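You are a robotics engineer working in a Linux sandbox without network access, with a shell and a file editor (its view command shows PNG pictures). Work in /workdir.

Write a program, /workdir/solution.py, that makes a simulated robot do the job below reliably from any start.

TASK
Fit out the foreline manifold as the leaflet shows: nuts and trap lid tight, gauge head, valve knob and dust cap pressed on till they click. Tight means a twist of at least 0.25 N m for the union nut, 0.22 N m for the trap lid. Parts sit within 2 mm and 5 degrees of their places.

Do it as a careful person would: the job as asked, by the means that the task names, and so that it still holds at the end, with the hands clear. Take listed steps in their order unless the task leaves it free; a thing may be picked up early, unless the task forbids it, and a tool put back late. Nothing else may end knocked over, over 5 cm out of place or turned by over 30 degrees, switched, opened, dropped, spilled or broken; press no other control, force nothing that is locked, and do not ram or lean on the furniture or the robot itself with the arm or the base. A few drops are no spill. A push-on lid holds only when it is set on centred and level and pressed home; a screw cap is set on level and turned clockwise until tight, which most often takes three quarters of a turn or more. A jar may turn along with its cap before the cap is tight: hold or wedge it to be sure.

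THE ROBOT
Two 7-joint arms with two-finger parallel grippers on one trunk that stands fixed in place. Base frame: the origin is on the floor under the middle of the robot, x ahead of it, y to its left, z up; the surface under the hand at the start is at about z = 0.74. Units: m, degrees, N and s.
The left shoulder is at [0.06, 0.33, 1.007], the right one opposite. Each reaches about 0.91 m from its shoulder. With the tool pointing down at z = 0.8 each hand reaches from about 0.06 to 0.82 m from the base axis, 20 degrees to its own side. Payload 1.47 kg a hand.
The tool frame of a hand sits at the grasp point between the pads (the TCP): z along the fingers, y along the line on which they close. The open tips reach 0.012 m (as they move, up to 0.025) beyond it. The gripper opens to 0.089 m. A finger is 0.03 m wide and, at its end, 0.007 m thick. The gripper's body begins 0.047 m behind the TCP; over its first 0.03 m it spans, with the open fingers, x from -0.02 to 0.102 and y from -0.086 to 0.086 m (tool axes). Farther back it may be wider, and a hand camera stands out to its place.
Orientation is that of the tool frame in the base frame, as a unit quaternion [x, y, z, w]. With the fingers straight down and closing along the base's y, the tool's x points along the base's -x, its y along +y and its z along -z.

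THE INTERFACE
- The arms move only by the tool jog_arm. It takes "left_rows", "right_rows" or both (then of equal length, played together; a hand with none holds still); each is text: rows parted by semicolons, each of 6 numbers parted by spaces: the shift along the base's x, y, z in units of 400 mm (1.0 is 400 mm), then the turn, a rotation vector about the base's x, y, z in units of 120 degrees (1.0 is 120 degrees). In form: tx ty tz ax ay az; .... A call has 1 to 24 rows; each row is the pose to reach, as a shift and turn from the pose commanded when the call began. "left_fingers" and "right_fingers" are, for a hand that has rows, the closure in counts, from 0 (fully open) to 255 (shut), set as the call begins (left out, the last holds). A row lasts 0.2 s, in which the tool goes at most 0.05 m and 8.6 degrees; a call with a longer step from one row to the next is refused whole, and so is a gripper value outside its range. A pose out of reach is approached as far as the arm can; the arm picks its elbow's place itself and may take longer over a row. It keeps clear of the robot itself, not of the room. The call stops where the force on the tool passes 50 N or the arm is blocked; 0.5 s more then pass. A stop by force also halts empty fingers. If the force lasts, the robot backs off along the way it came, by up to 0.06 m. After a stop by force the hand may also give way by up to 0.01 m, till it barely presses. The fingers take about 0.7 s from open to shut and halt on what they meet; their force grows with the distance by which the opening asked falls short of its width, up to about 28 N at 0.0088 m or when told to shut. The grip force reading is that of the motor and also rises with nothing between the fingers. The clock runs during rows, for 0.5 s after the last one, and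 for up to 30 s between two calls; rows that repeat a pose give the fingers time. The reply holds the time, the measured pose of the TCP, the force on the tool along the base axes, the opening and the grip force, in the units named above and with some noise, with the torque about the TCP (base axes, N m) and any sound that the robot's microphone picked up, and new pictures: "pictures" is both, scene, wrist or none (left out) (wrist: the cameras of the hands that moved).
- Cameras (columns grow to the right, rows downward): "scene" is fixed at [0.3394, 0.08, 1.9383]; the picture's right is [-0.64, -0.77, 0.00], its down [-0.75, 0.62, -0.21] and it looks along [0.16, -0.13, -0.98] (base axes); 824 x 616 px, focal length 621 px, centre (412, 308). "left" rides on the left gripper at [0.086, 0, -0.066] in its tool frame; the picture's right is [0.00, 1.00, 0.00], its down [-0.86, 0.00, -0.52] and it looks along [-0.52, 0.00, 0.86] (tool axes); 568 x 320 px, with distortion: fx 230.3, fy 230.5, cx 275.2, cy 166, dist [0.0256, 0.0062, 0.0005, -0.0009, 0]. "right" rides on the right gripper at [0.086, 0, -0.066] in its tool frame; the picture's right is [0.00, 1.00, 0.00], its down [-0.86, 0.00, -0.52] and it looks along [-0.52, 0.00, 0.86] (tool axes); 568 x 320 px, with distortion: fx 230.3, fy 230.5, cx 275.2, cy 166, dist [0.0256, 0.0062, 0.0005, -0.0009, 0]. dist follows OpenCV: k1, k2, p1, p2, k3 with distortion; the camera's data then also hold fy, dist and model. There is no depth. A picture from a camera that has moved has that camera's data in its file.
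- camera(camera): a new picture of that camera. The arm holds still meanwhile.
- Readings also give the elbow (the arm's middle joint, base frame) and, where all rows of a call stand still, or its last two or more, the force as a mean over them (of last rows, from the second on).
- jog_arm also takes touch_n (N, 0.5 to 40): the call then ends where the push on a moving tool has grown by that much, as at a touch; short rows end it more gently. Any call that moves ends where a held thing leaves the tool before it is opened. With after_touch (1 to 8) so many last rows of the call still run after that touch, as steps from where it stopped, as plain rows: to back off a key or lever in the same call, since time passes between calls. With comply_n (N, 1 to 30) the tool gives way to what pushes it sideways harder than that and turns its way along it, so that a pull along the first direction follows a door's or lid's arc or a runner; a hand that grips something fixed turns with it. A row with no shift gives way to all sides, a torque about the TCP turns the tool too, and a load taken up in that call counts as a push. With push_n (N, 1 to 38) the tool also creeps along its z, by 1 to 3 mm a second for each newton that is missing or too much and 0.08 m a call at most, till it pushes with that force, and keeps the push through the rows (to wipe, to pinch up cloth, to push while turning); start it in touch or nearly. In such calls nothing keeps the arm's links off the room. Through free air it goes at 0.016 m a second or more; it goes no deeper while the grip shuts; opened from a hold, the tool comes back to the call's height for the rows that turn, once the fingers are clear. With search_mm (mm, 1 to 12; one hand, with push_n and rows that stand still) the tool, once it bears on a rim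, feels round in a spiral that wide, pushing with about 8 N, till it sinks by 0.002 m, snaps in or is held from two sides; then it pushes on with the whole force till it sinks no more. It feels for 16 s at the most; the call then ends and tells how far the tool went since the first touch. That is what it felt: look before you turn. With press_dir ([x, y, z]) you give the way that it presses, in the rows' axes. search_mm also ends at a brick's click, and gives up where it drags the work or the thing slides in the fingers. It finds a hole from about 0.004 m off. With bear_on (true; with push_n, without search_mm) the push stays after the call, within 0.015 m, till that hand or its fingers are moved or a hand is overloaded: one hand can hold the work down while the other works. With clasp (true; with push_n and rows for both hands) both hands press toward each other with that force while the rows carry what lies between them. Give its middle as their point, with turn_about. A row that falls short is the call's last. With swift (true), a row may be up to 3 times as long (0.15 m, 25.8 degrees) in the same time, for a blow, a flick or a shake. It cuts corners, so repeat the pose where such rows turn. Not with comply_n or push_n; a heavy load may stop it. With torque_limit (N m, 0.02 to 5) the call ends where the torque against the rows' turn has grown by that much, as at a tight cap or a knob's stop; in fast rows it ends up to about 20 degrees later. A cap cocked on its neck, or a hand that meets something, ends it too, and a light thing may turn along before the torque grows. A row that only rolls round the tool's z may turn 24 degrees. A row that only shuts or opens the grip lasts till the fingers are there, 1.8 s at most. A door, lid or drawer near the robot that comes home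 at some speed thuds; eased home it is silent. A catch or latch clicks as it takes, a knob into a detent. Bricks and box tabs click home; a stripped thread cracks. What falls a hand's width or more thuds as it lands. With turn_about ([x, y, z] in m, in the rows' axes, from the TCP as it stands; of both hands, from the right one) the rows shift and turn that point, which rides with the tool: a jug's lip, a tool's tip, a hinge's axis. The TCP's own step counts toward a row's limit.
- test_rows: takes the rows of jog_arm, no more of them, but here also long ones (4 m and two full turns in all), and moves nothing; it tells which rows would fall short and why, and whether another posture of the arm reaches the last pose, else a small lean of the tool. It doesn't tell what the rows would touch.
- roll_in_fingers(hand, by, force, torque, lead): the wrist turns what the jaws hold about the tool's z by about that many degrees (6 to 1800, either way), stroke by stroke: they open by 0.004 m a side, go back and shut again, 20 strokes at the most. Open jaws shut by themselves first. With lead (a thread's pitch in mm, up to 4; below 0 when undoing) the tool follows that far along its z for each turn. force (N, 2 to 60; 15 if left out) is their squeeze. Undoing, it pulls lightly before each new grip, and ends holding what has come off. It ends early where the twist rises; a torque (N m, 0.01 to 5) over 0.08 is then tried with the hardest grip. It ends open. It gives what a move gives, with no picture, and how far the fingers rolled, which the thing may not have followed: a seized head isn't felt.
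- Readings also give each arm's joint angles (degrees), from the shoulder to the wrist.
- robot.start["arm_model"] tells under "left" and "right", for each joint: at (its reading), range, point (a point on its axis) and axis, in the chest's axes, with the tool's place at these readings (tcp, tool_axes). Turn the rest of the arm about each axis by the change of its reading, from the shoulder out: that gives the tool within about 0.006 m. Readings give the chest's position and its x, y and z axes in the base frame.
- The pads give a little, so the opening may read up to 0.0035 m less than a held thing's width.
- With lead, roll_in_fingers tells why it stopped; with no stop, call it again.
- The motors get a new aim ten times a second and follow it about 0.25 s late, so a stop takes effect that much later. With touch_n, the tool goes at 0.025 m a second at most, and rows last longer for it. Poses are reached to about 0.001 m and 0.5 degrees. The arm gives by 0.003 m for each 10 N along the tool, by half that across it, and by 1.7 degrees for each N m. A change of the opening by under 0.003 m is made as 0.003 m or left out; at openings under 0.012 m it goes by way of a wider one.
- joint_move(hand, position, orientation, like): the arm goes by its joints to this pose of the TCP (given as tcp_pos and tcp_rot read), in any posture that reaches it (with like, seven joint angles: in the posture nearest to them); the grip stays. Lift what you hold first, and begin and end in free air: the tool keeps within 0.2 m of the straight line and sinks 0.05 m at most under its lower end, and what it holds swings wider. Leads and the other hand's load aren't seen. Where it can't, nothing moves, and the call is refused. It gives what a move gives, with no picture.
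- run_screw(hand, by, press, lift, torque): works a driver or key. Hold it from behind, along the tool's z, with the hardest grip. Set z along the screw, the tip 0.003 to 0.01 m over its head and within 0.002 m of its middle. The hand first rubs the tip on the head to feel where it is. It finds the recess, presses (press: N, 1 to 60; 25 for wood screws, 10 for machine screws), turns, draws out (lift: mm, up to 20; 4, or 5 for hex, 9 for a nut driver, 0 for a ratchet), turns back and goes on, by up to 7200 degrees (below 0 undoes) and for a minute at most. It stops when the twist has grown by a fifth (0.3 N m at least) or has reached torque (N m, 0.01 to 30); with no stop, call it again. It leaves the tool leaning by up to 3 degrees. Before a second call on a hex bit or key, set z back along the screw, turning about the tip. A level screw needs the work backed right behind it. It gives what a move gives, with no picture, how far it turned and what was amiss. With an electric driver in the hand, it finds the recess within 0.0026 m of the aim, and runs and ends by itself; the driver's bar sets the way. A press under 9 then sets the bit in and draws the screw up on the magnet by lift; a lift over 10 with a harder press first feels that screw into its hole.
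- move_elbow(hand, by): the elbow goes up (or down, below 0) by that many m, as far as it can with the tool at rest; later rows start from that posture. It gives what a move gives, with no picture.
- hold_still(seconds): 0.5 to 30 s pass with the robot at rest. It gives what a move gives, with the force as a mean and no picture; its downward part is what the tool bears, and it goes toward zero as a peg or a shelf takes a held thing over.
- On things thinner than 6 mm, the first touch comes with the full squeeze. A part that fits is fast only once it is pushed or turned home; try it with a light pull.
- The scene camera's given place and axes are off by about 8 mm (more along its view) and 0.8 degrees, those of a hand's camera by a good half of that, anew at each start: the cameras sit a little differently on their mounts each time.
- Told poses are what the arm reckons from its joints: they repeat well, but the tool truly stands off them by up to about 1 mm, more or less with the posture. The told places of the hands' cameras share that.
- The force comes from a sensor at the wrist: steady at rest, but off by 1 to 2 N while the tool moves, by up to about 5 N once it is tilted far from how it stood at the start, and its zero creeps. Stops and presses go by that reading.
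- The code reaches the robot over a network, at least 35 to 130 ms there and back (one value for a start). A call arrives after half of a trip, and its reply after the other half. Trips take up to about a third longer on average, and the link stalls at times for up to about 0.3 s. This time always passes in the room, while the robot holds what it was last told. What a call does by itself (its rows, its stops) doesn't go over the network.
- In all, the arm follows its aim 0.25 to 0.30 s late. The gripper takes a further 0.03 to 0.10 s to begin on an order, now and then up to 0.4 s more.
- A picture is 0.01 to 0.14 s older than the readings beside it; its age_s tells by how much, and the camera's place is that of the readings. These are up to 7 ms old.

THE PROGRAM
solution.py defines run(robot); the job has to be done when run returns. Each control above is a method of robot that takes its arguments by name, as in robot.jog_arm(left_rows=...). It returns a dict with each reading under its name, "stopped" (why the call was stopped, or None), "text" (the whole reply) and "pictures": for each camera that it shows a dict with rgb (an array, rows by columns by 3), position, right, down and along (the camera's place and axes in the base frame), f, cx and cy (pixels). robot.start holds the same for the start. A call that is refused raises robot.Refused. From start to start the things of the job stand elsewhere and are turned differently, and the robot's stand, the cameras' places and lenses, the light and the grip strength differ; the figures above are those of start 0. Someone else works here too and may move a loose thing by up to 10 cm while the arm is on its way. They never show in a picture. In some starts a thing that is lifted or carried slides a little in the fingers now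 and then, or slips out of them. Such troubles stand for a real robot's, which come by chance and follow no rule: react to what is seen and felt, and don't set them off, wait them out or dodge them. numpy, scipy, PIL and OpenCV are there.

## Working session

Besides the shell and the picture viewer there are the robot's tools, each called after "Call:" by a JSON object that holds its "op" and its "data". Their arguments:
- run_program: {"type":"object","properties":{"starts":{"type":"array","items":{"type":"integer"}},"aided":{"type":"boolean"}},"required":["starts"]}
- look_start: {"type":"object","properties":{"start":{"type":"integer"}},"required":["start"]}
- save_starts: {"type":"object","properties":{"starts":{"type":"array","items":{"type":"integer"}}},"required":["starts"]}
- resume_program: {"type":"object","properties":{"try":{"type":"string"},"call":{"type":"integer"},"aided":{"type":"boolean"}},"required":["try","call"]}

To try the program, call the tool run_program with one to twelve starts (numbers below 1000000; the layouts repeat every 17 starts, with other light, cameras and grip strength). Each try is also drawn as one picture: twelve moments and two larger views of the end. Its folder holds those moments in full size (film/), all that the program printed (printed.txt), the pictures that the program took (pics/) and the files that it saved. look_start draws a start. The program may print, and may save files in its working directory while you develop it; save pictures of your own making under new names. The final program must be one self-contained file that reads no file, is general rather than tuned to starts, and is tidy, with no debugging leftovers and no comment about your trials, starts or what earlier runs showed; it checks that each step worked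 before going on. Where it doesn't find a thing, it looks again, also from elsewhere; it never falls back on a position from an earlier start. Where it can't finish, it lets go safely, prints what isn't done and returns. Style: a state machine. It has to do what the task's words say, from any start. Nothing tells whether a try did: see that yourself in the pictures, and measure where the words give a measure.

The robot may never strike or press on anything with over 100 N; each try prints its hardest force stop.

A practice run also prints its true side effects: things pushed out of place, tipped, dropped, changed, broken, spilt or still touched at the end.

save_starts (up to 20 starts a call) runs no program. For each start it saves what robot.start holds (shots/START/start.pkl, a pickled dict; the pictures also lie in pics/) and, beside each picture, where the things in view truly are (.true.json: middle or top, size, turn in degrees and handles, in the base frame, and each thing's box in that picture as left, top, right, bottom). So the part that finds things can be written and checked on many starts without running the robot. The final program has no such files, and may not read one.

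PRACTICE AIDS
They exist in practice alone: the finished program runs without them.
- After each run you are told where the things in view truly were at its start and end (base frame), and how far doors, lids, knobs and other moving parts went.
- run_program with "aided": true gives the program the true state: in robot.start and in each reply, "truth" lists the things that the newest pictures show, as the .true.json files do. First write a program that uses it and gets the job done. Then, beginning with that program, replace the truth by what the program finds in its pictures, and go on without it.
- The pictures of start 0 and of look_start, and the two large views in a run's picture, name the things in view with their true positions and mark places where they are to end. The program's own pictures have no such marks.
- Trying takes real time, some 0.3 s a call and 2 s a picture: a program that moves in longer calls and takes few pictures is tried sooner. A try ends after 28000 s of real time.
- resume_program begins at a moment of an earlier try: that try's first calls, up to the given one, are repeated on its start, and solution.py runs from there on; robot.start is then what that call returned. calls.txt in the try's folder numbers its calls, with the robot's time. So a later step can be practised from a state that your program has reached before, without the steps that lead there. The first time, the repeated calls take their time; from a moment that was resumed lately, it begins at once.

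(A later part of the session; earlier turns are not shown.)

```bash
cd /workdir/dev; cat src/g_job.py | head -420
```

```text
# ---------------------------------------------------------------- the job

@dataclass(frozen=True)
class Fit:
    """Heights of a part's bottom over the rim of its port, and how it is made fast.

    It meets its mate at `entry` if it is off centre, rests at `seat`, and ends at `home`.
    """
    entry: float
    seat: float
    home: float
    torque: float = 0.0
    clicks: bool = False
    snug: bool = False


def fit(entry, seat, home=None, **fastening):
    return Fit(entry * MM, seat * MM, (seat if home is None else home) * MM, **fastening)


FITS = {
    "drying cartridge": fit(0, -2, -34, snug=True), "small ring": fit(0, -3), "large ring": fit(0, -3),
    "gauge tube": fit(8, 5), "valve housing": fit(8, 5),
    "blanking stopper": fit(8, 5), "hose nozzle": fit(8, 5),
    "union nut": fit(0, -2.5, -9, torque=0.25), "trap lid": fit(0, -2.5, -9, torque=0.22),
    "gauge head": fit(56.5, 55, 47, clicks=True), "valve knob": fit(51, 43, 41.5, clicks=True),
    "dust cap": fit(56, 37, 35.5, clicks=True),
}
LEAFLET_STEPS = (
    (2, "drying cartridge", "trap"),
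    (3, "large ring", "trap"), *((3, "small ring", port) for port in SMALL_PORTS),
    (4, "gauge tube", "gauge"), (4, "valve housing", "vent"),
    (4, "blanking stopper", "spare"), (4, "hose nozzle", "pump"),
    (5, "trap lid", "trap"), *((5, "union nut", port) for port in SMALL_PORTS),
    (6, "gauge head", "gauge"), (6, "valve knob", "vent"), (6, "dust cap", "pump"),
)
TILTS = (0, 5, 10, 15, 20, 25, 30, 35, 40, 45)
PITCH = 2.2 * MM
SETBACKS = 10


@dataclass(eq=False)
class Task:
    step: int
    kind: str
    port: str
    body: Body = None
    done: bool = False
    setbacks: int = 0

    def __str__(self):
        return f"{self.kind} on the {self.port} port"


class Job:
    """The state machine. Each state is a method that returns the next one, or None at the end."""

    def __init__(self, robot):
        readings = dict(robot.start)
        self.robot = robot
        self.arms = [Arm(robot, side, readings) for side in ("right", "left")]
        self.tasks = [Task(*entry) for entry in LEAFLET_STEPS]
        self.manifold = self.leaflet = None
        self.scene_correction = np.zeros(6)
        self.loose = []
        self.footprint = []
        self.arm = self.task = self.grip = None
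        self.relay = False
        self.spurned = []
        self.lookouts = None
        self.lost_at = None
        self.as_taken = None
        self.stems = {}

    def run(self, first=None):
        state = self.find_work
        state = first or state  #dev
        while state:
            dev("STATE", state.__name__, self.task, self.arm and self.arm.side)  #dev
            try:
                state = state()
            except (Trouble, self.robot.Refused) as trouble:
                print(f"setback: {trouble}")
                state = self.after(trouble)
        self.finish()

    # ------------------------------------------------------------ what is known

    @property
    def open_tasks(self):
        return [task for task in self.tasks if not task.done]

    def home_of(self, task):
        socket = self.manifold.socket(task.port)
        return Body(task.kind, socket.base + UP * (socket.shape.height + FITS[task.kind].home))

    def built(self, finished=False):
        """The ports with what is on them now, or with what will be on them in the end."""
        return ([self.manifold.socket(port) for port in PORTS]
                + [task.body or self.home_of(task) for task in self.tasks if task.body or finished])

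    def stack_top(self, port):
        bodies = [self.manifold.socket(port)] + [t.body for t in self.tasks if t.port == port and t.body]
        return max(body.base[2] + body.shape.height for body in bodies)

    def work_area(self):
        """The edges of the part of the bench that is known to hold only things of the job."""
        corners = [self.manifold.at(x, y, 0) for x in (-0.1, 0.1) for y in (-0.21, 0.21)]
        corners += self.footprint + [s.body.base for s in self.loose if s.worth > 1.05]
        return ConvexHull(np.array(corners)[:, :2]).equations

    def terrain(self, without=None, finished=False):
        loose = [s.body for s in self.loose if s.body is not without]
        return Terrain(self.manifold, self.leaflet, self.work_area(), self.built(finished) + loose)

    def in_zone(self, points):
        local = (points - self.manifold.origin) @ level_axes(self.manifold.angle)
        return (np.abs(local[..., 0] - 0.01) < 0.34) & (np.abs(local[..., 1]) < 0.56)

    def scene(self):
        """A picture of the scene with the arms out of its way."""
        eye = np.array(self.robot.start["pictures"]["scene"]["position"])
        floor = disc_grid(np.array([0.5, 0.0, BENCH]), 0.35, 0.03)
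        for arm in self.arms:
            self.park(arm)
        hidden = {arm: np.any([block.hides(floor, eye) for block in arm.blocks()], 0).mean() for arm in self.arms}
        dev("HIDDEN", list(hidden.values()))  #dev
        if max(hidden.values()) > 0.25:
            self.park(max(hidden, key=hidden.get), -55)
        picture = self.robot.camera(camera="scene")["pictures"]["scene"]
        return View(picture, self.scene_correction, [b for arm in self.arms for b in arm.blocks()])

    def bench(self, view, extra=()):
        blocks = self.manifold.blocks() + self.leaflet.blocks() + [box_round(b) for b in [*self.built(), *extra]]
        return Bench(view, self.in_zone, blocks)

    def survey(self, view, middle, radius, extra=()):
        """Brings the list of loose parts up to date within a circle."""
        bench, places = self.bench(view, extra), disc_grid(middle * [1, 1, 0] + UP * BENCH, radius, 4 * MM)
        places = places[self.in_zone(places) & view.inside(view.project(places))]
        seen = bench.parts(places, dict.fromkeys(task.kind for task in self.open_tasks if not task.body))
        dev("SEEN", [(s.body.kind, s.body.base[:2].round(4).tolist(), round(s.colours, 2), round(s.edges, 2), round(s.share, 2)) for s in seen])  #dev
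        for old in list(self.loose):
            new = [s for s in seen if touching(s.body, old.body)]
            if any(s.share < 0.8 for s in new) and old.share > new[0].share:
                seen = [s for s in seen if s not in new]
            elif new or (apart(old.body.base, middle) < radius - 0.01
                         and bench.match_upright(old.body.kind, old.body.base[None])[1][0] > 0.8):
                self.loose.remove(old)
        self.loose += seen
        return seen

    def sightings(self, kind):
        """The likeliest parts of a kind, no more than are still wanted."""
        wanted = sum(task.kind == kind and not task.body for task in self.tasks)
        return sorted((s for s in self.loose if s.body.kind == kind), key=lambda s: -s.worth)[:wanted]

    # ------------------------------------------------------------ moves that several states use

    def park(self, arm, outward=55):
        aim = outward * np.sign(arm.shoulder[1])
        spot = arm.shoulder + np.append(0.27 * heading(aim), 0.07)
        if np.linalg.norm(arm.position - spot) > 0.02:
            goal = Pose(spot, aim + np.clip(arm.wrist_angle, -90, 90))
            if self.leaflet:
                travel(arm, goal, self.terrain())
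            else:
                arm.swing(goal)

    def use(self, arm):
        for other in self.arms:
            if other is not arm:
                self.park(other)
        self.arm = arm

    def within_reach(self, arm, point, twist=0.0):
        """The upright pose nearest to a point that the arm reaches."""
        aim, radius = arm.aim(point), max(apart(point, arm.shoulder), 0.25)
        while True:
            pose = Pose(np.append(arm.shoulder[:2] + heading(aim) * radius, point[2]), aim + twist)
            if arm.stretch(pose) < arm.STRETCH - 0.01:
                return pose
            radius -= 0.01

    def port_yaw(self, point):
        """The yaw at a port: the fingers close across the manifold, clear of the next ports."""
        aim = self.arm.aim(point)
        return min((self.manifold.angle + side for side in (90, -90)), key=lambda yaw: abs(wrap(yaw - aim))
                   + 1000 * (abs(wrap(yaw - aim)) > 135) + abs(wrap(yaw - aim) - self.arm.wrist_angle))

    def serves(self, arm, port):
        """Whether an arm works at a port: with ease, or because the other one is no nearer."""
        stretches = {one: one.stretch(Pose(self.manifold.at(0, PORTS[port], 0.17), 0.0)) for one in self.arms}
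        return stretches[arm] < max(0.615, min(stretches.values()) + 0.004)

    # ------------------------------------------------------------ states: finding the work

    def find_work(self):
        views = [self.scene()]
        manifold, contrast = find_manifold(views[0])
        lookouts = [(arm, y, twist) for twist in (140, -100) for y in (0.1, 0.35) for arm in self.arms]
        while contrast < 0.9 and lookouts:
            arm, y, twist = lookouts.pop(0)
            self.use(arm)
            arm.swing(self.within_reach(arm, np.array([0.5, y * np.sign(arm.shoulder[1]), BENCH + 0.32]), twist))
            views.append(arm.look())
            manifold, contrast = max((manifold, contrast), find_manifold(views[-1]), key=lambda pair: pair[1])
        if contrast < 0.6:
            print("the manifold is not to be seen")
            return None
        self.manifold, (self.leaflet, _) = manifold, find_leaflet(views, manifold)
        dev("MANIFOLD", manifold, contrast, self.leaflet)  #dev
        self.first_scene = views[0]
        self.scene_marks = bore_marks(views[0], manifold, 4 * MM)
        return self.calibrate

    def calibrate(self):
        """Learns how each hand's camera sits, and where the hand finds the rims of its ports."""
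        for arm in sorted(self.arms, key=lambda arm: apart(arm.shoulder, self.manifold.origin)):
            if not arm.calibrated and any(self.serves(arm, port) for port in PORTS):
                self.calibrate_arm(arm)
        for port in PORTS:
            if not any(port in arm.rims for arm in self.arms):
                print(f"no hand reaches the {port} port")
                return None
        self.scene_correction = adjust(self.scene_marks, self.manifold, (0.007, 0.008), [1e-5] * 4)[0]
        self.first_scene.correct(self.scene_correction)
        self.leaflet, contrast = find_leaflet([self.first_scene], self.manifold)
        dev("LEAFLET", self.leaflet, contrast, self.scene_correction)  #dev
        self.survey(self.first_scene, self.manifold.origin, 0.66)
        self.footprint = [s.body.base for s in self.loose if s.worth > 1.05]
        return self.choose

    def calibrate_arm(self, arm):
        self.use(arm)
        ports = [port for port in PORTS if self.serves(arm, port)]
        nearest = min(SMALL_PORTS, key=lambda port: apart(self.manifold.socket(port).base, arm.shoulder))
        anchor, marks = self.manifold.at(0, np.clip(PORTS[nearest], -0.1, 0.02), 0.19), []
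        for twist in np.array([110, 0, -110]) * (1 if arm.wrist_angle > 0 else -1):
            travel(arm, self.within_reach(arm, anchor, twist), self.terrain(), 0.085)
            view = arm.look()
            guess, contrast = find_manifold(view, self.manifold)
            if contrast > 0.45:
                marks += bore_marks(view, guess, 5 * MM)
        doubt = (0.004, 0.006)
        arm.correction, self.manifold, miss = adjust(marks, self.manifold, doubt, (0.02, 0.02, 0.001, 1.5))
        dev("CAL1", arm.side, len(marks), miss, arm.correction, self.manifold)  #dev
        if len(marks) < 4 or miss > 1:
            raise Trouble(f"the {arm.side} camera does not show the ports clearly")
        for port in ports:
            marks += self.measure_port(port)
        level = np.mean([rim[2] - self.manifold.socket(port).shape.height - DECK for port, rim in arm.rims.items()])
        felt = Manifold(np.append(self.manifold.origin[:2], level), self.manifold.angle)
        arm.correction, placed, miss = adjust(marks, felt, doubt, (0.005, 0.005, 0.0001, 0.5))
        dev("CAL2", arm.side, len(marks), miss, arm.correction, placed, {p: ((r - placed.at(0, PORTS[p], RIM)) * 1e3).round(2).tolist() for p, r in arm.rims.items()})  #dev
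        self.manifold = Manifold(np.append(placed.origin[:2], BENCH), placed.angle)
        arm.calibrated = True

    def measure_port(self, port):
        """Looks at a port from two opposite sides, which cancels the camera's errors, and feels its rim."""
        arm, socket, marks, middles = self.arm, self.manifold.socket(port), [], []
        top = socket.base + UP * socket.shape.height
        pose = Pose(top + UP * 0.06, arm.aim(top) + (90 if arm.wrist_angle > 0 else -90))
        travel(arm, pose, self.terrain(), 0.07)
        for turn in (0, -2 * arm.twist(pose)):
            if turn:
                arm.roll(turn)
            view = arm.look()
            body, quality = fit_edges(view, socket, LEVEL * 2 * MM, 3 * MM)
            dev("PORT", port, ((body.base - socket.base) * 1e3).round(2), round(quality, 2))  #dev
            middles.append(body.base if quality > 0.25 else socket.base)
            marks += bore_marks(view, self.manifold, 2 * MM)
        middle, opening = np.mean(middles, 0), 2 * socket.shape.radius - 0.013
        touch = Pose(np.append(middle[:2], top[2] + tip_reach(opening)), arm.pose.yaw)
        arm.go(touch.shifted(UP * 0.008), 0.015, opening=opening)
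        if not arm.feel_down(touch, 4 * MM):
            raise Trouble(f"the rim of the {port} port is not where it seemed")
        arm.rims[port] = np.append(middle[:2], arm.position[2] - tip_reach(arm.opening))
        dev("RIM", port, arm.rims[port], arm.read("wrist_force"))  #dev
        return marks

    # ------------------------------------------------------------ states: choosing and finding a part

    def ways_to_take(self, body, terrain, arms, tilts):
        found = [grip for arm in arms for grip in grips(arm, body, terrain, tilts)]
        for grip in found:
            grip.cost += 3 * (grip.arm is not self.arm) + 30 * (not grip.arm.calibrated)
            grip.cost += 12 * sum(arm is grip.arm and apart(pose.position, grip.pose.position) < 0.03
                                  and abs(wrap(pose.yaw - grip.pose.yaw)) < 35 for arm, pose in self.spurned)
        return found

    def shut_in(self):
        """A part that the fitted manifold would make hard to take, with its task."""
        for task in self.open_tasks:
            for sighting in self.sightings(task.kind):
                terrain = self.terrain(sighting.body, finished=True)
                if not any(grip.clearance > 7 * MM for arm in self.arms
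                           for grip in grips(arm, sighting.body, terrain, TILTS)):
                    return task, sighting
        return None, None

    def choose(self):
        """Picks the next part of the leaflet's present step, and the hand and grip for it."""
        checkpoint(self)  #dev
        if not self.open_tasks:
            return None
        step, options = self.open_tasks[0].step, []
        tasks = [task for task in self.open_tasks if task.step == step]
        early, sighting = self.shut_in() if step == 4 and len(tasks) == 4 else (None, None)
        for task in [early] if early else tasks:
            servers = [arm for arm in self.arms if task.port in arm.rims and (task.step == step)]
            for sighting in [sighting] if early else self.sightings(task.kind):
                terrain = self.terrain(sighting.body)
                direct = self.ways_to_take(sighting.body, terrain, servers, [0])
                extra = 10 * apart(sighting.body.base, self.manifold.socket(task.port).base) - 50 * bool(early)
                options += [(grip.cost + extra, task, grip, False) for grip in direct]
                if not any(grip.cost < 15 for grip in direct):
                    options += [(grip.cost + extra + 15, task, grip, True)
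                                for grip in self.ways_to_take(sighting.body, terrain, self.arms, TILTS)]
            if options and min(option[0] for option in options) < 12:
                break
        if not options:
            self.task = tasks[0]
            if self.sightings(self.task.kind):
                self.loose.remove(self.sightings(self.task.kind)[0])
                raise Trouble(f"no hand can get at the {self.task.kind}")
            return self.search
        _, self.task, self.grip, self.relay = min(options, key=lambda option: option[0])
        dev("CHOSE", self.task, self.grip.arm.side, self.grip.body.base.round(4), "yaw %.0f tilt %.0f clr %.1f cost %.1f" % (self.grip.pose.yaw, self.grip.pose.tilt, self.grip.clearance * 1e3, self.grip.cost), "relay" * self.relay, "early" * bool(early))  #dev
        return self.approach

    def search(self):
        """Looks for a missing part: first with the scene camera, then from lookouts over the bench."""
        if self.lookouts is None:
            self.survey(self.scene(), self.manifold.origin, 0.66)
            spots = [self.manifold.at(x, y, 0.19) for x in (-0.16, 0.05) for y in np.linspace(-0.4, 0.4, 5)]
            self.lookouts = sorted(spots, key=lambda spot: apart(spot, self.manifold.origin if self.lost_at is None
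                                                                 else self.lost_at))
        elif self.lookouts:
            spot = self.lookouts.pop(0)
            self.use(min(self.arms, key=lambda arm: apart(arm.shoulder, spot) + (not arm.calibrated)))
            twist = (20, -70, 70, 130, -130)[self.task.setbacks % 5]
            travel(self.arm, self.within_reach(self.arm, spot, twist), self.terrain(), 0.085)
            self.survey(self.arm.look(), spot, 0.22)
        else:
            self.lookouts = None
            raise Trouble(f"the {self.task.kind} is not to be seen")
        return self.choose

    def approach(self):
        """Looks at the part from just above it, since it may have been moved."""
        grip, arm = self.grip, self.grip.arm
        self.use(arm)
        travel(arm, grip.above, self.terrain(), grip.opening)
        seen = self.survey(arm.look(), grip.body.base, 0.13)
        self.lost_at = grip.body.base
        for sighting in seen:
            if sighting.body.kind == self.task.kind and apart(sighting.body.base, grip.body.base) < 0.02:
                again = grips(arm, sighting.body, self.terrain(sighting.body), [grip.pose.tilt], [grip.pose.yaw])
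                dev("AGAIN", ((sighting.body.base - grip.body.base) * 1e3).round(1), again and again[0].clearance)  #dev
                if again and again[0].clearance > 0.6 * min(grip.clearance, 0.01):
                    self.grip = again[0]
                    return self.take
        self.spurned.append((arm, grip.pose))
        raise Trouble(f"the {self.task.kind} is not as it was seen")

    # ------------------------------------------------------------ states: taking and carrying

    def take(self):
        """Feels the bench beside the part, grips it at a known height and measures how it is held."""
        grip, arm, hold = self.grip, self.arm, HOLDS[self.task.kind]
        if abs(arm.opening - grip.opening) > 3 * MM:
            arm.set_fingers(grip.opening)
        drop, level = tip_drop(arm.opening, grip.pose.tilt), BENCH
        arm.go(grip.above)
        self.spurned.append((arm, grip.pose))
        if arm.feel_down(grip.pose.at_height(BENCH + drop)):
            level = arm.position[2] - drop
            if level > BENCH + 2.2 * MM:
                raise Trouble(f"a finger met something over the {self.task.kind}")
        dev("LEVEL", round(level, 4), arm.read("wrist_force"), (arm.position - grip.pose.position).round(4))  #dev
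        arm.go(grip.pose.shifted(UP * (level - BENCH)), 0.015)
        arm.set_fingers(0.0)
        if abs(arm.opening - hold.width) > 2.5 * MM:
            arm.set_fingers(grip.opening)
            raise Trouble(f"the fingers shut to {arm.opening:.4f} m on the {self.task.kind}")
        across, sideways = (np.append(heading(grip.pose.yaw + turn), 0) for turn in (0, 90))
        base = np.append(grip.body.base[:2], level)
        base -= sideways * ((base - arm.position) @ sideways)
        freedoms = np.array([[*across * 2 * MM, 0, 0, 0], [*sideways * 0.5 * MM, 0, 0, 0]])
        view = arm.look()
        body, quality = fit_edges(view, Body(self.task.kind, base), freedoms, 2 * MM)
        dev("HELD", self.task.kind, "w %.4f" % arm.opening, "x %.2f y %.2f" % ((body.base - base) @ across * 1e3, (body.base - base) @ sideways * 1e3), round(quality, 2))  #dev
        arm.take_up(Body(body.kind, base + across * ((body.base - base) @ across) * (quality > 0.25)))
        self.as_taken = self.in_fingers(view)
        self.loose = [s for s in self.loose if s.body is not grip.body]
        self.spurned.pop()
        self.lookouts = None
        return self.set_down if self.relay else self.carry

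    def in_fingers(self, view):
        """Where the held part's bottom and top show in the picture, with the quality of the fit."""
        x, y, z = self.arm.axes.T
        freedoms = np.array([[*x * 2 * MM, 0, 0, 0], [*y * MM, 0, 0, 0], [*z * 0.5 * MM, 0, 0, 0],
                             [0, 0, 0, *y * 0.03]])
        body, quality = fit_edges(view, self.arm.held, freedoms, 3 * MM)
        return view.project(np.array([body.base, body.base + body.axis * body.shape.height])), quality

    def slid(self, view):
        """Whether the part sits otherwise in the fingers than when it was taken."""
        (before, clear), (now, quality) = self.as_taken, self.in_fingers(view)
        shift = np.abs(now - before)[:, 1].max() * view.pixel_size(self.arm.held.middle)
        dev("SLID", (now - before).round(2).tolist(), "shift %.2f q %.2f %.2f" % (shift * 1e3, clear, quality))  #dev
        return shift > 0.6 * MM or quality < 0.65 * clear

    def over_port(self, height, offset=(0.0, 0.0), yaw=None):
        """The pose that holds the part's bottom at this height over its port's rim."""
        arm = self.arm
```

```bash
cd /workdir/dev; sed -n 420,642p src/g_job.py; cat devtail.py; cat build.py
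```

```text
        arm = self.arm
        offset = np.add(offset, self.stems.get(self.task.port, 0.0))
        pose = Pose(arm.rims[self.task.port] + [*offset, height], arm.pose.yaw if yaw is None else yaw)
        return pose.shifted(-pose.axes @ arm.load.base)

    def carry(self):
        arm, rim = self.arm, self.arm.rims[self.task.port]
        clear = self.stack_top(self.task.port) - rim[2] + 0.016
        travel(arm, self.over_port(clear, yaw=self.port_yaw(rim)), self.terrain())
        if self.slid(arm.look()):
            raise Trouble(f"the {self.task.kind} has slid in the fingers")
        return self.seat

    def free_spot(self):
        """A grip for setting the held part down where a hand that serves its port can take it upright."""
        arm, kind, area = self.arm, self.arm.load.kind, self.work_area()
        terrain, tilt = self.terrain(finished=True), self.grip.pose.tilt
        spots = disc_grid(self.manifold.origin, 0.5, 0.015)
        spots = spots[(spots[:, :2] @ area[:, :2].T + area[:, 2]).max(1) < -0.025]
        local = (spots - self.manifold.origin) @ level_axes(self.manifold.angle)
        room = np.hypot(np.maximum(np.abs(local[:, 0]) - 0.05, 0), np.maximum(np.abs(local[:, 1]) - 0.22, 0))
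        for sighting in self.loose:
            room = np.minimum(room, np.linalg.norm((spots - sighting.body.middle)[:, :2], axis=1) - sighting.body.spread)
        costs = (0.5 / np.minimum(room, 0.085).clip(1e-3) + 6 * np.linalg.norm(spots - arm.position, axis=1)
                 + 20 * (local[:, 0] > 0.02))
        takers = [other for other in self.arms if self.task.port in other.rims]
        for least in (9 * MM, 3 * MM):
            for spot in spots[np.argsort(costs)][:(room > SHAPES[kind].radius + 0.012).sum()]:
                body = Body(kind, spot)
                flat = Pose(spot + UP * 0.1, 0.0)
                if not any(0.2 < other.stretch(flat) < other.STRETCH - 0.02 for other in takers):
                    continue
                giving = [grip for grip in grips(arm, body, self.terrain(), [tilt]) if grip.clearance > least]
                if giving and any(grip.clearance > least for other in takers
                                  for grip in grips(other, body, terrain, [0])):
                    return giving[0]
        raise Trouble(f"there is no room to set the {kind} down")

    def set_down(self):
        """Sets the held part on the bench, to be taken afresh."""
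        arm = self.arm
        for _ in range(4):
            grip = self.free_spot()
            pose = Pose(grip.body.base, grip.pose.yaw, grip.pose.tilt)
            pose = pose.shifted(-pose.axes @ arm.load.base)
            travel(arm, pose.shifted(UP * 0.062), self.terrain())
            self.survey(arm.look(), grip.body.base, 0.11, [arm.held])
            if self.terrain().clearance(pose.carry(skin_of(grip.opening, arm.load))) > 2 * MM:
                break
        touched = arm.feel_down(pose, 4 * MM)
        dev("DOWN", touched, arm.held.base.round(4))  #dev
        if not touched or arm.held.base[2] > BENCH + 0.012:
            arm.go(pose.shifted(UP * 0.062))
            raise Trouble("the bench is not free there")
        body = Body(arm.load.kind, np.append(arm.held.base[:2], BENCH))
        arm.let_go(grip.opening)
        self.loose.append(Sighting(body, 1.0, 0.7, 1.0, MM))
        arm.go(pose.shifted(UP * 0.062), 0.02)
        return self.choose

    # ------------------------------------------------------------ states: fitting a part

    def depth(self):
        return float(self.arm.held.base[2] - self.arm.rims[self.task.port][2])

    def lower(self, offset):
        """Lowers the part, aiming afresh on the way, until it rests; returns the height of its bottom."""
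        arm, way = self.arm, FITS[self.task.kind]
        above = way.entry + 2.5 * MM
        marks = np.linspace(self.depth(), above, int(abs(self.depth() - above) / 0.02) + 3)[1:]
        for height in marks:
            if arm.slide(self.over_port(height, offset), 4 * MM, touch_n=4):
                return self.depth()
        if way.entry - way.seat > 8 * MM:
            if (arm.slide(self.over_port(way.entry - 3 * MM, offset), MM, touch_n=3)
                    or arm.slide(self.over_port(way.seat + 2 * MM, offset), 2.5 * MM, touch_n=4)):
                return self.depth()
        arm.slide(self.over_port(way.seat - 4 * MM, offset), MM, touch_n=3.5)
        return self.depth()

    def seat(self):
        """Sets the part on; where it meets the rim instead, tries a little to the side."""
        arm, task, way = self.arm, self.task, FITS[self.task.kind]
        arm.sounds.clear()
        rings = [np.zeros((1, 3)), circle(0.8 * MM, 4), circle(1.5 * MM, 6)]
        for offset in np.concatenate(rings)[:, :2]:
            calm = arm.read("wrist_force")
            depth = self.lower(offset)
            if way.snug or way.clicks:
                over = arm.position[2] - depth
                depth = arm.push(self.over_port(way.home - MM, offset), 18, calm, 2 * MM) - over
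            dev("SEAT", task.kind, (offset * 1e3).round(1), "depth %.1f" % (depth * 1e3), (arm.read("wrist_force") - calm).round(1), ((arm.held.base - arm.rims[task.port])[:2] * 1e3).round(2))  #dev
            if depth < (way.entry - 3 * MM if way.snug or way.clicks else way.seat + 1.5 * MM):
                break
            arm.go(self.over_port(max(depth, way.entry) + 3 * MM, offset), 5 * MM)
        else:
            raise Trouble(f"the {task} does not go on")
        task.body = Body(task.kind, arm.held.base)
        arm.let_go(HOLDS[task.kind].width + 0.011)
        return self.screw if way.torque else self.press if way.clicks or way.snug else self.check

    def twist_felt(self, zero):
        return float(self.arm.read("wrist_torque")[2] - zero)

    def screw(self):
        """Turns the nut or lid down stroke by stroke, and then by small steps to well over its torque."""
        arm, task, way, hold = self.arm, self.task, FITS[self.task.kind], HOLDS[self.task.kind]
        rim, turned = arm.rims[task.port], 0.0
        while turned < 2200:
            arm.set_fingers(hold.width + 0.011)
            arm.roll(150 - arm.wrist_angle)
            height = max(way.seat - turned / 360 * PITCH, way.home) + hold.low + tip_reach(hold.width)
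            arm.go(Pose(rim + UP * height, arm.pose.yaw))
            zero = self.twist_felt(0.0)
            arm.set_fingers(0.0)
            if abs(arm.opening - hold.width) > 2.5 * MM:
                raise Trouble(f"the {task} is not square in the fingers")
            start = arm.wrist_angle
            while arm.wrist_angle > -140:
                free = (way.seat - way.home) / PITCH * 360 - 100 - (turned + start - arm.wrist_angle)
                pace = 10.0 if free > 10 else 2.0
                angle = min(arm.wrist_angle + 150, 16 * pace, max(free, 32))
                stopped = arm.roll(-angle, pace, angle / 360 * PITCH, torque_limit=0.15)
                dev("TURN", round(turned + start - arm.wrist_angle), arm.read("wrist_torque"), arm.read("wrist_force"), bool(stopped))  #dev
                if stopped and self.tighten(zero):
                    dev("TIGHT", round(turned + start - arm.wrist_angle))  #dev
                    arm.set_fingers(hold.width + 0.011)
                    task.body = Body(task.kind, rim + UP * way.home)
                    return self.check
            turned += start - arm.wrist_angle
        raise Trouble(f"the {task} does not come tight")

    def tighten(self, zero):
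        arm, torque, twists = self.arm, FITS[self.task.kind].torque, []
        while len(twists) < 12 and arm.wrist_angle > -168:
            arm.roll(-2.0, 1.1)
            twists.append(self.twist_felt(zero))
            dev("NUDGE", round(arm.wrist_angle, 1), round(twists[-1], 2), arm.read("wrist_force"))  #dev
            if twists[-1] > 1.45 * torque:
                return True
            if len(twists) >= 5 and max(twists[-3:]) < 0.08:
                break
        return len(twists) >= 4 and min(twists[-4:]) > 1.15 * torque

    def press(self):
        """Presses the part home with the shut finger tips, harder and harder until it clicks."""
        arm, task, way = self.arm, self.task, FITS[self.task.kind]
        top = task.body.base + UP * task.body.shape.height
        touch = Pose(top + UP * tip_reach(0.0), arm.pose.yaw)
        arm.go(touch.shifted(UP * 0.008), 0.015)
        arm.set_fingers(0.0)
        calm = arm.read("wrist_force")
        if not arm.feel_down(touch):
            raise Trouble(f"the {task} is not under the fingers")
        over = arm.rims[task.port][2] + task.body.shape.height + tip_reach(0.0)
        depth = arm.push(touch.at_height(over + way.home - 4 * MM), 41, calm, enough=lambda force: force > 15 and (
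            arm.sounds or way.snug and arm.position[2] < over + way.home + 0.5 * MM)) - over
        dev("PRESSED", task.kind, "depth %.1f" % (depth * 1e3), arm.sounds)  #dev
        arm.go(touch.shifted(UP * 0.012), 0.01)
        if not arm.sounds and depth > way.home + 1.2 * MM:
            print(f"the {task} does not go home")
        task.body = Body(task.kind, np.append(task.body.base[:2], arm.rims[task.port][2] + way.home))
        return self.check

    def check(self):
        """Looks at the part on its port."""
        arm, task = self.arm, self.task
        rim = arm.rims[task.port]
        pose = Pose(np.append(rim[:2], self.stack_top(task.port) + 0.04), arm.pose.yaw)
        arm.go(pose, 0.02)
        arm.set_fingers(0.07)
        expected = Body(task.kind, rim + UP * FITS[task.kind].home)
        others = [b for b in self.built() if b is not task.body and b.base[2] + b.shape.height > expected.base[2]]
        freedoms = np.concatenate([LEVEL * MM, [[0, 0, 0.5 * MM, 0, 0, 0]], np.roll(LEVEL, 3, 1) * 0.04])
        view = arm.look()
        body, quality = fit_edges(view, expected, freedoms, 2 * MM, others)
        if task.kind == "union nut":
            kind = next(other.kind for other in self.tasks if other.port == task.port and other.step == 4)
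            stem, clear = fit_edges(view, Body(kind, rim + UP * FITS[kind].home), LEVEL * MM, 2 * MM, [body])
            self.stems[task.port] = (stem.base - rim)[:2].clip(-1.3 * MM, 1.3 * MM) * (clear > 0.3)
            dev("STEM", kind, ((stem.base - rim) * 1e3).round(2), round(clear, 2))  #dev
        dev("CHECK", task.kind, ((body.middle - expected.middle) * 1e3).round(2), "lean %.1f q %.2f" % (body.lean, quality))  #dev
        task.done = True
        print(f"done: {task}")
        return self.choose

    # ------------------------------------------------------------ setbacks and the end

    def after(self, trouble):
        """Counts a setback and picks the state that makes it good."""
        counted = self.task or self.tasks[0]
        counted.setbacks += 1
        if counted.setbacks > SETBACKS:
            return None
        if self.task is None:
            return self.calibrate if self.manifold else self.find_work
        if isinstance(trouble, Dropped):
            self.lost_at, self.arm.load = self.arm.held.base, None
        return self.recover

    def recover(self):
        if self.arm.load:
            return self.set_down
        if self.task.body and not self.task.done:
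            return None
        return self.choose

    def finish(self):
        for arm in self.arms:
            try:
                if self.manifold:
                    arm.let_go(min(arm.opening + 0.012, 0.088))
                    self.park(arm)
            except (Trouble, self.robot.Refused) as trouble:
                print(f"the {arm.side} hand stays where it is: {trouble}")
        for task in self.open_tasks:
            print(f"not done: {task}")
        if not self.open_tasks:
            print("the manifold is fitted out")


def run(robot):
    Job(robot).run()


import builtins, pickle, time, traceback
_log = []; _state = {"t": 0.0, "n": 0}
np.set_printoptions(precision=4, suppress=True, linewidth=250, legacy="1.25")
def dev(*a):
    with open("log.txt", "a") as f: builtins.print("%4d %6.1f" % (_state["n"], _state["t"]), *a, file=f)
def print(*a):
    dev("PRINT", *a)
    if not str(a[0]).startswith("done"): _log.append(str(a[0])[:70])
class Proxy:
    def __init__(s, r): s.r = r; s.start = r.start; s.Refused = r.Refused
    def __getattr__(s, name):
        def call(**k):
            q = getattr(s.r, name)(**k); _state["n"] += 1; _state["t"] = q.get("t", _state["t"])
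            h = "left" if "left_rows" in k else "right" if "right_rows" in k else k.get("hand")
            extra = [l for l in q["text"].split("\n") if not l.startswith(("left_", "right_", "chest", "t:", "left joints", "right joints", "truth", "taken"))]
            with open("calls.log", "a") as f:
                builtins.print(_state["n"], _state["t"], name, {a: (b.count(";") + 1 if a.endswith("rows") else b) for a, b in k.items()},
                    *([q[h + "_" + n] for n in ("tcp_pos", "tcp_rot", "wrist_force", "wrist_torque", "grip_width", "joint angles", "elbow")] if h else []), extra or "", file=f)
            if q.get("truth"):
                with open("truth.log", "a") as f: builtins.print(_state["n"], [(t["name"], t["centre"], t.get("tilt")) for t in (q["truth"]["things"] if isinstance(q["truth"], dict) else q["truth"])], file=f)
            if any("heard" in l or "out of reach" in l for l in extra): dev("TEXT", extra)
            return q
        return call
import io, base64, zlib
class _P(pickle.Pickler):
    def persistent_id(s, o):
        if isinstance(o, Proxy): return "ROBOT"
        if isinstance(o, View): return "NONE"
        if isinstance(o, dict) and "rgb" in o: return "NONE"
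        if isinstance(o, type) and o.__module__ == Job.__module__: return o.__name__
def checkpoint(job):
    with open("ckpt_%d.pkl" % _state["n"], "wb") as f: _P(f).dump(job)
def restore(data, robot):
    class U(pickle.Unpickler):
        def persistent_load(s, k): return robot if k == "ROBOT" else None if k == "NONE" else globals()[k]
    return U(io.BytesIO(zlib.decompress(base64.b64decode(data)))).load()
def run(robot):
    robot = Proxy(robot); first = None; t0 = time.time()
    if RESUME:
        job = restore(RESUME[1], robot); _state["n"] = RESUME[0]; first = job.choose
        for k, v in RESUME[2].items(): job.__dict__.setdefault(k, v)
    else: job = Job(robot)
    try: job.run(first)
    except Exception: dev(traceback.format_exc()); _log.append(traceback.format_exc()[-300:])
    dev("REAL", time.time() - t0)
    builtins.print("done %d; " % sum(t.done for t in job.tasks), " | ".join([l for l in _log if not l.startswith("not done")][-5:]))
import glob,os,sys,base64,zlib
d=os.path.dirname(os.path.abspath(__file__))
s=''.join(open(f).read() for f in sorted(glob.glob(d+'/src/*.py')))
if len(sys.argv)>1:
    s+=open(d+'/devtail.py').read()
    r=None
    if len(sys.argv)>3: r=(int(sys.argv[3]),base64.b64encode(zlib.compress(open(f'{d}/../runs/{sys.argv[2]}/ckpt_{sys.argv[3]}.pkl','rb').read())).decode(),eval(sys.argv[4]) if len(sys.argv)>4 else {})
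    s+='RESUME = %r\n'%(r,)
else: s=''.join(l for l in s.splitlines(True) if not l.rstrip().endswith('#dev')).replace('def run(self, first=None):','def run(self):')
compile(s,'solution.py','exec'); open(d+'/../solution.py','w').write(s); print(s.count('\n'),'lines')
```

```bash
cd /workdir/dev; cat src/e_arm.py src/f_plan.py
```

```text
# ---------------------------------------------------------------- the arms

STILL = (np.zeros(3), np.zeros(3))


class Trouble(Exception):
    """A step did not go as it should."""


class Dropped(Trouble):
    """The part has left the fingers."""


@dataclass(eq=False)
class Pose:
    """A place of the TCP. The yaw is the bearing of the camera; the fingers tilt toward it."""
    position: np.ndarray
    yaw: float
    tilt: float = 0.0

    @property
    def axes(self):
        return Rotation.from_euler("yz", [-self.tilt, self.yaw], degrees=True).as_matrix() * [1, -1, -1]

    def shifted(self, shift):
        return replace(self, position=self.position + shift)

    def at_height(self, height):
        return self.shifted(UP * (height - self.position[2]))

    def carry(self, points):
        return points @ self.axes.T + self.position


class Arm:
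    """One arm with its gripper and camera. Its twist is the yaw against the way the arm points."""
    STRETCH, WRIST_BACK, WRIST_ASIDE = 0.636, 0.247, 0.076

    def __init__(self, robot, side, readings):
        model = robot.start["arm_model"][side]
        self.robot, self.side, self.readings = robot, side, readings
        self.shoulder = np.add(readings["chest position"], model["point"][1])
        self.sense = -np.sign(np.dot(model["axis"][6], model["tool_axes"][2]))
        self.correction = np.zeros(6)
        self.calibrated = False
        self.rims = {}
        self.load = None
        self.sounds = []

    def read(self, name):
        return np.array(self.readings[f"{self.side}_{name}"], float)

    @property
    def position(self):
        return self.read("tcp_pos")

    @property
    def axes(self):
        return Rotation.from_quat(self.read("tcp_rot")).as_matrix()

    @property
    def pose(self):
        camera = self.axes[:, 0]
        tilt = float(np.degrees(np.arcsin(camera[2])))
        return Pose(self.position, bearing(camera), tilt if abs(tilt) > 2 else 0.0)

    @property
    def opening(self):
        return float(self.read("grip_width"))

    @property
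    def wrist_angle(self):
        return float(self.sense * self.read("joint angles")[6])

    @property
    def held(self):
        """The part in the fingers, in the base frame."""
        return Body(self.load.kind, self.position + self.axes @ self.load.base, self.axes @ self.load.axis)

    def take_up(self, body):
        self.load = Body(body.kind, (body.base - self.position) @ self.axes, body.axis @ self.axes)

    def aim(self, point):
        return bearing(point - self.shoulder)

    def twist(self, pose):
        return wrap(pose.yaw - self.aim(pose.position))

    def stretch(self, pose):
        """How far from the shoulder the wrist is at this pose."""
        along = pose.axes[:, 2]
        back = self.shoulder - pose.position + along * self.WRIST_BACK
        return float(np.hypot(back @ along, np.linalg.norm(np.cross(back, along)) - self.WRIST_ASIDE))

    def reaches(self, pose):
        return 0.11 < self.stretch(pose) < self.STRETCH and abs(self.twist(pose)) <= 150

    def blocks(self):
        """Boxes round the whole arm."""
        elbow, wrist = self.read("elbow"), self.position - 0.26 * self.axes[:, 2]
        return [box_between(self.shoulder - 0.2 * UP, self.shoulder, 0.07),
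                box_between(self.shoulder, elbow, 0.08), box_between(elbow, wrist, 0.1),
                Block(self.position, self.axes, (-0.06, -0.095, -0.3), (0.125, 0.095, 0.03))]

    def look(self):
        self.send([STILL], pictures="wrist")
        screens = finger_blocks(self.position, self.axes, self.opening, 1.2 * MM)
        return View(self.readings["pictures"][self.side], self.correction, screens)

    def note(self, reply):
        self.readings.update(reply)
        self.sounds += [line for line in reply["text"].splitlines() if line.startswith("heard")]
        if self.load and self.opening < HOLDS[self.load.kind].width / 2:
            raise Dropped(f"the {self.load.kind} left the fingers")
        return reply["stopped"]

    def send(self, steps, opening=None, **options):
        """Runs rows of a shift and a rotation vector from here; returns why they stopped, if they did."""
        rows = "; ".join(" ".join(f"{v:.6f}" for v in (*np.divide(shift, 0.4), *np.divide(turn, 120)))
                         for shift, turn in steps)
        options[f"{self.side}_rows"] = rows
        if opening is not None:
            options[f"{self.side}_fingers"] = int(np.clip(round((0.0887 - opening) / 0.000349), 0, 255))
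        return self.note(self.robot.jog_arm(**options))

    def step_to(self, pose):
        turn = Rotation.from_matrix(pose.axes @ self.axes.T).as_rotvec(degrees=True)
        return pose.position - self.position, turn

    def set_fingers(self, opening):
        self.send([STILL], opening)

    def let_go(self, opening):
        self.load = None
        self.set_fingers(opening)

    def rest(self, seconds=0.5):
        self.note(self.robot.hold_still(seconds=seconds))

    def slide(self, pose, pace=0.04, **options):
        """Goes straight to a pose nearby, by `pace` a row; returns why it stopped, if it did."""
        shift, turn = self.step_to(pose)
        count = max(int(np.linalg.norm(shift) / pace), int(np.linalg.norm(turn) / 8)) + 1
        shares = np.linspace(0, 1, min(count, 23) + 1)[1:].tolist() + [1.0] * (pace > 5 * MM)
        return self.send([(shift * share, turn * share) for share in shares], **options)

    def go(self, pose, pace=0.04, **options):
        stopped = self.slide(pose, pace, **options)
        if stopped:
            raise Trouble(f"the {self.side} hand was stopped: {stopped}")

    def path(self, start, goal, shares):
        """Poses along a straight way that bends round the shoulder and keeps the wrist off its stops."""
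        first = self.twist(start)
        first += 360 * round((self.wrist_angle - first) / 360)
        poses = []
        for share in shares:
            position = start.position + share * (goal.position - start.position)
            least = min(0.24, apart(start.position, self.shoulder), apart(goal.position, self.shoulder))
            radius = max(apart(position, self.shoulder), least)
            position[:2] = self.shoulder[:2] + heading(self.aim(position)) * radius
            yaw = self.aim(position) + first + share * (self.twist(goal) - first)
            poses.append(Pose(position, yaw, start.tilt + share * (goal.tilt - start.tilt)))
        return poses

    def swing(self, goal, opening=None):
        """Goes along the path to a pose, in free air."""
        start, shares = self.pose, np.linspace(0, 1, 120)
        fine = self.path(start, goal, shares)
        effort = np.cumsum([0] + [max(np.linalg.norm(b.position - a.position) / 0.04,
                                      np.hypot(wrap(b.yaw - a.yaw), b.tilt - a.tilt) / 7) + 1e-6
                                  for a, b in zip(fine, fine[1:])])
        poses = self.path(start, goal, np.interp(np.linspace(0, effort[-1], int(effort[-1]) + 2)[1:], effort, shares))
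        for first in range(0, len(poses), 22):
            stage = poses[first:first + 22]
            stopped = self.send([self.step_to(pose) for pose in stage + stage[-1:]], opening)
            shift, turn = self.step_to(stage[-1])
            if stopped or np.linalg.norm(shift) > 6 * MM or np.linalg.norm(turn) > 4:
                raise Trouble(f"the {self.side} hand did not get there: {stopped or 'out of reach'}")

    def raise_elbow(self):
        """Brings the elbow back over the line from the shoulder to the wrist, if it has swung aside."""
        wrist = self.position - self.WRIST_BACK * self.axes[:, 2]
        aside = (self.read("elbow") - self.shoulder)[:2] @ heading(self.aim(wrist) + 90)
        if abs(aside) > 0.11:
            self.note(self.robot.move_elbow(hand=self.side, by=0.2))
            dev("ELBOW", round(aside, 3), self.read("elbow"), self.read("joint angles"), round((self.read("elbow") - self.shoulder)[:2] @ heading(self.aim(wrist) + 90), 3))  #dev

    def roll(self, angle, pace=22.0, sink=0.0, **options):
        """Turns the tool about its own axis; a positive angle is anticlockwise from above."""
        axis, count = -self.axes[:, 2], min(24, int(abs(angle) / pace) + 1)
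        return self.send([(-axis * sink * k / count, axis * angle * k / count)
                          for k in range(1, count + 1)], **options)

    def feel_down(self, pose, slack=3 * MM):
        """Comes down on something that should be touched at this pose; returns whether it was."""
        if self.position[2] > pose.position[2] + slack + MM:
            if self.slide(pose.shifted(UP * slack), 5 * MM, touch_n=4):
                return True
        return bool(self.slide(pose.shifted(-UP * slack), MM, touch_n=3))

    def push(self, pose, limit, calm, step=1.5 * MM, enough=lambda force: False):
        """Pushes down toward a pose, giving way sideways, up to a force over the calm reading; then eases off.

        Returns the height that the TCP got to.
        """
        wound = np.zeros(3)
        for _ in range(60):
            before, force = self.position, self.read("wrist_force") - calm
            shift, turn = self.step_to(pose)
            dev("PUSH", force.round(1), (shift * 1e3).round(1), (wound * 1e3).round(1), self.sounds)  #dev
            if force[2] > limit or shift[2] > -0.3 * MM or wound[2] < -0.035 or enough(force[2]):
                break
            shift = np.append((0.6 * shift[:2] + 0.12 * MM * force[:2]).clip(-MM, MM), -step)
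            if self.send([(shift, turn / 2)]):
                wound = np.zeros(3)
                break
            wound += shift - (self.position - before)
        height = float(self.position[2])
        self.send([(-wound * share, np.zeros(3)) for share in (0.33, 0.67, 1, 1)])
        return height


# ---------------------------------------------------------------- grips and free ways

@dataclass(frozen=True)
class Hold:
    """The band by which a part is taken: its width, and its lower and upper edge over the part's bottom."""
    width: float
    low: float
    high: float


HOLDS = {kind: Hold(*np.multiply(band, MM)) for kind, band in {
    "drying cartridge": (12.7, 36.5, 46), "small ring": (34.7, 2.5, 8), "large ring": (48.0, 2.5, 8),
    "gauge tube": (23.8, 12, 40), "valve housing": (23.8, 12, 35), "blanking stopper": (19.6, 10, 31),
    "hose nozzle": (23.7, 10, 29), "union nut": (51.0, 7, 24), "trap lid": (57.4, 7, 25),
    "gauge head": (39.1, 10, 36), "valve knob": (34.0, 3, 15), "dust cap": (20.5, 5, 22)}.items()}
PAD = 0.015


def tip_drop(opening, tilt):
    """How far under the TCP the lowest corner of a finger is."""
    across, along = heading(tilt)
    return tip_reach(opening) * across + PAD * abs(along)


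def grip_pose(body, yaw, tilt):
    """The pose in which the shut fingers hold an upright part by its band."""
    hold, (cos, sin) = HOLDS[body.kind], heading(tilt)
    behind = min(PAD * cos, 0.25 * (hold.high - hold.low) * cos / max(sin, 1e-6))
    low = hold.low - (MM if tilt else 0)
    corner = body.base + np.append(-behind * heading(yaw), low)
    pose = Pose(corner, yaw, tilt)
    return pose.shifted(pose.axes @ [PAD, 0, -tip_reach(hold.width)])


def skin_of(opening, load=None):
    """Points on the hand and on the part in it, in the tool's frame."""
    points = hand_skin(round(opening, 3))
    if load is None:
        return points
    rings = [circle(load.shape.radius, 16) + UP * z for z in (0, load.shape.height)]
    return np.concatenate([points, np.concatenate(rings) @ load.frame.T + load.base])


class Terrain:
    """What the hand has to keep clear of. Beyond the work area low things may stand unseen."""

    def __init__(self, manifold, leaflet, area, bodies):
        self.manifold, self.leaflet, self.area = manifold, leaflet, area
        posts = []
        for body in bodies:
            shape = body.shape
            if body.lean > 10:
                posts.append((*body.middle[:2], body.spread, body.middle[2] + body.stature / 2))
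                continue
            upper = shape.corners[shape.corners[:, 1] > shape.wall, 0].max(initial=0.0)
            posts += [(*body.base[:2], shape.radius, body.base[2] + shape.wall),
                      (*body.base[:2], upper, body.base[2] + shape.height)]
        self.posts = np.array(posts)

    def clearance(self, points):
        """The least distance from any of the points to anything but the bench itself."""
        points = points[points[:, 2] < BENCH + 0.3]
        if not len(points):
            return 1.0
        sheet = (points - self.leaflet.origin) @ self.leaflet.axes
        gaps = [np.max([-sheet[:, 0], np.abs(sheet[:, 1]) - Leaflet.HALF,
                        points[:, 2] - BENCH - 0.27], 0).min() - 4 * MM]
        points = points[points[:, 2] < BENCH + 0.16]
        if len(points):
            for block in self.manifold.blocks():
                local = (points - block.origin) @ block.axes
                outside = np.maximum(np.maximum(block.low - local, local - block.high), 0)
                gaps.append(np.linalg.norm(outside, axis=1).min())
            within = 0.09 - (points[:, :2] @ self.area[:, :2].T + self.area[:, 2]).max(1)
            gaps.append(np.maximum(np.maximum(within, points[:, 2] - BENCH - 0.11), 6 * MM).min())
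            near = ((self.posts[:, :2] > points[:, :2].min(0) - 0.06)
                    & (self.posts[:, :2] < points[:, :2].max(0) + 0.06)).all(1)
            for x, y, radius, top in self.posts[near]:
                low = points[points[:, 2] < top + 0.03]
                aside = np.maximum(np.hypot(low[:, 0] - x, low[:, 1] - y) - radius, 0)
                gaps.append(np.hypot(aside, np.maximum(low[:, 2] - top, 0)).min(initial=1.0))
        return float(min(gaps))


@dataclass(eq=False)
class Grip:
    """A way for an arm to take a part off the bench or to set it there."""
    arm: Arm
    body: Body
    pose: Pose
    opening: float
    clearance: float
    cost: float

    @property
    def above(self):
        """The pose over it with the finger tips higher than any loose part."""
        return self.pose.at_height(BENCH + 0.062 + tip_drop(self.opening, self.pose.tilt))


def grips(arm, body, terrain, tilts, yaws=None):
    """The ways to take an upright part at the least tilt that allows a good one, the best first."""
    found, wide = [], 2 * body.shape.radius
    sight = body.base + np.concatenate([circle(body.shape.radius, 8) + UP * z for z in (0.004, body.shape.wall)])
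    for tilt in tilts:
        twists = np.arange(-140, 141, 10) if tilt <= 10 else np.arange(-60, 61, 10)
        for yaw in arm.aim(body.base) + twists if yaws is None else yaws:
            pose = grip_pose(body, yaw, tilt)
            grip = Grip(arm, body, pose, wide + 0.016, 0.0, 0.0)
            if not (arm.reaches(pose) and arm.reaches(grip.above.shifted(UP * 0.02))):
                continue
            for grip.opening in (wide + 0.016, wide + 0.009):
                lowest = pose.at_height(body.base[2] + tip_drop(grip.opening, tilt))
                grip.clearance = terrain.clearance(lowest.carry(skin_of(grip.opening)))
                if grip.clearance > 8 * MM:
                    break
            if grip.clearance > 2.5 * MM:
                eye = pose.carry(np.array([0.086, 0, -0.066]))
                hidden = terrain.manifold.blocks()[0].hides(sight, eye).mean()
                grip.cost = (60 * MM / min(grip.clearance, 0.016) + 0.3 * tilt + 10 * hidden
                             + max(abs(arm.twist(pose)) - 110, 0) / 12 + abs(wrap(yaw - arm.pose.yaw)) / 120
                             + 1.5 * (grip.opening < wide + 0.012))
                found.append(grip)
        if any(grip.clearance > 8 * MM for grip in found):
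            break
    return sorted(found, key=lambda grip: grip.cost)


def travel(arm, goal, terrain, opening=None):
    """Takes the hand to a pose in free air: up as far as need be, across and down."""
    start = arm.pose
    skin = skin_of(max(arm.opening, opening or 0.0), arm.load)
    skin = skin[skin[:, 2] > -0.13]
    count = int(apart(start.position, goal.position) / 0.015 + abs(arm.twist(goal) - arm.wrist_angle) / 8) + 2
    way = np.concatenate([pose.at_height(0.0).carry(skin) for pose in arm.path(start, goal, np.linspace(0, 1, count))])
    height = max(BENCH + 0.06 - way[:, 2].min(), min(start.position[2], goal.position[2]))
    while terrain.clearance(way + UP * height) < 0.01 and height < BENCH + 0.33:
        height += 0.008
    if start.position[2] < height - 2 * MM:
        arm.go(start.at_height(height))
    arm.swing(goal.at_height(max(height, goal.position[2])), opening)
    arm.raise_elbow()
    if np.linalg.norm(arm.position - goal.position) > 2 * MM:
        arm.go(goal, 0.03)


# ---------------------------------------------------------------- camera calibration

def bore_marks(view, manifold, search):
    """Where the middles of the small ports' rims show in a view."""
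    marks = []
    for port in SMALL_PORTS:
        socket = manifold.socket(port)
        rim = socket.base + UP * socket.shape.height
        if view.sees(rim + circle(0.015, 8)).all() and view.pixel_size(rim) < 2.6 * MM:
            body, quality = fit_edges(view, socket, LEVEL * 3 * MM, search)
            if quality > 0.3:
                marks.append((view, port, view.project(body.base + UP * body.shape.height)))
    return marks


def adjust(marks, manifold, camera_doubt, manifold_doubt):
    """The camera's correction and the manifold's place that agree best with the marks."""
    doubts = np.concatenate([np.repeat(camera_doubt, 3), manifold_doubt])

    def solution(x):
        values = x * doubts
        return values[:6], Manifold(manifold.origin + values[6:9], manifold.angle + values[9])

    def misses(x):
        correction, placed = solution(x)
        for view in {mark[0] for mark in marks}:
            view.correct(correction)
        return np.concatenate([(view.project(placed.at(0, PORTS[port], RIM)) - pixel) / 0.4
                               for view, port, pixel in marks] + [x])

    x = least_squares(misses, np.zeros(10), loss="soft_l1", f_scale=2.0).x
    return (*solution(x), 0.4 * float(np.median(np.abs(misses(x)[:-10]))) if marks else np.inf)
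```

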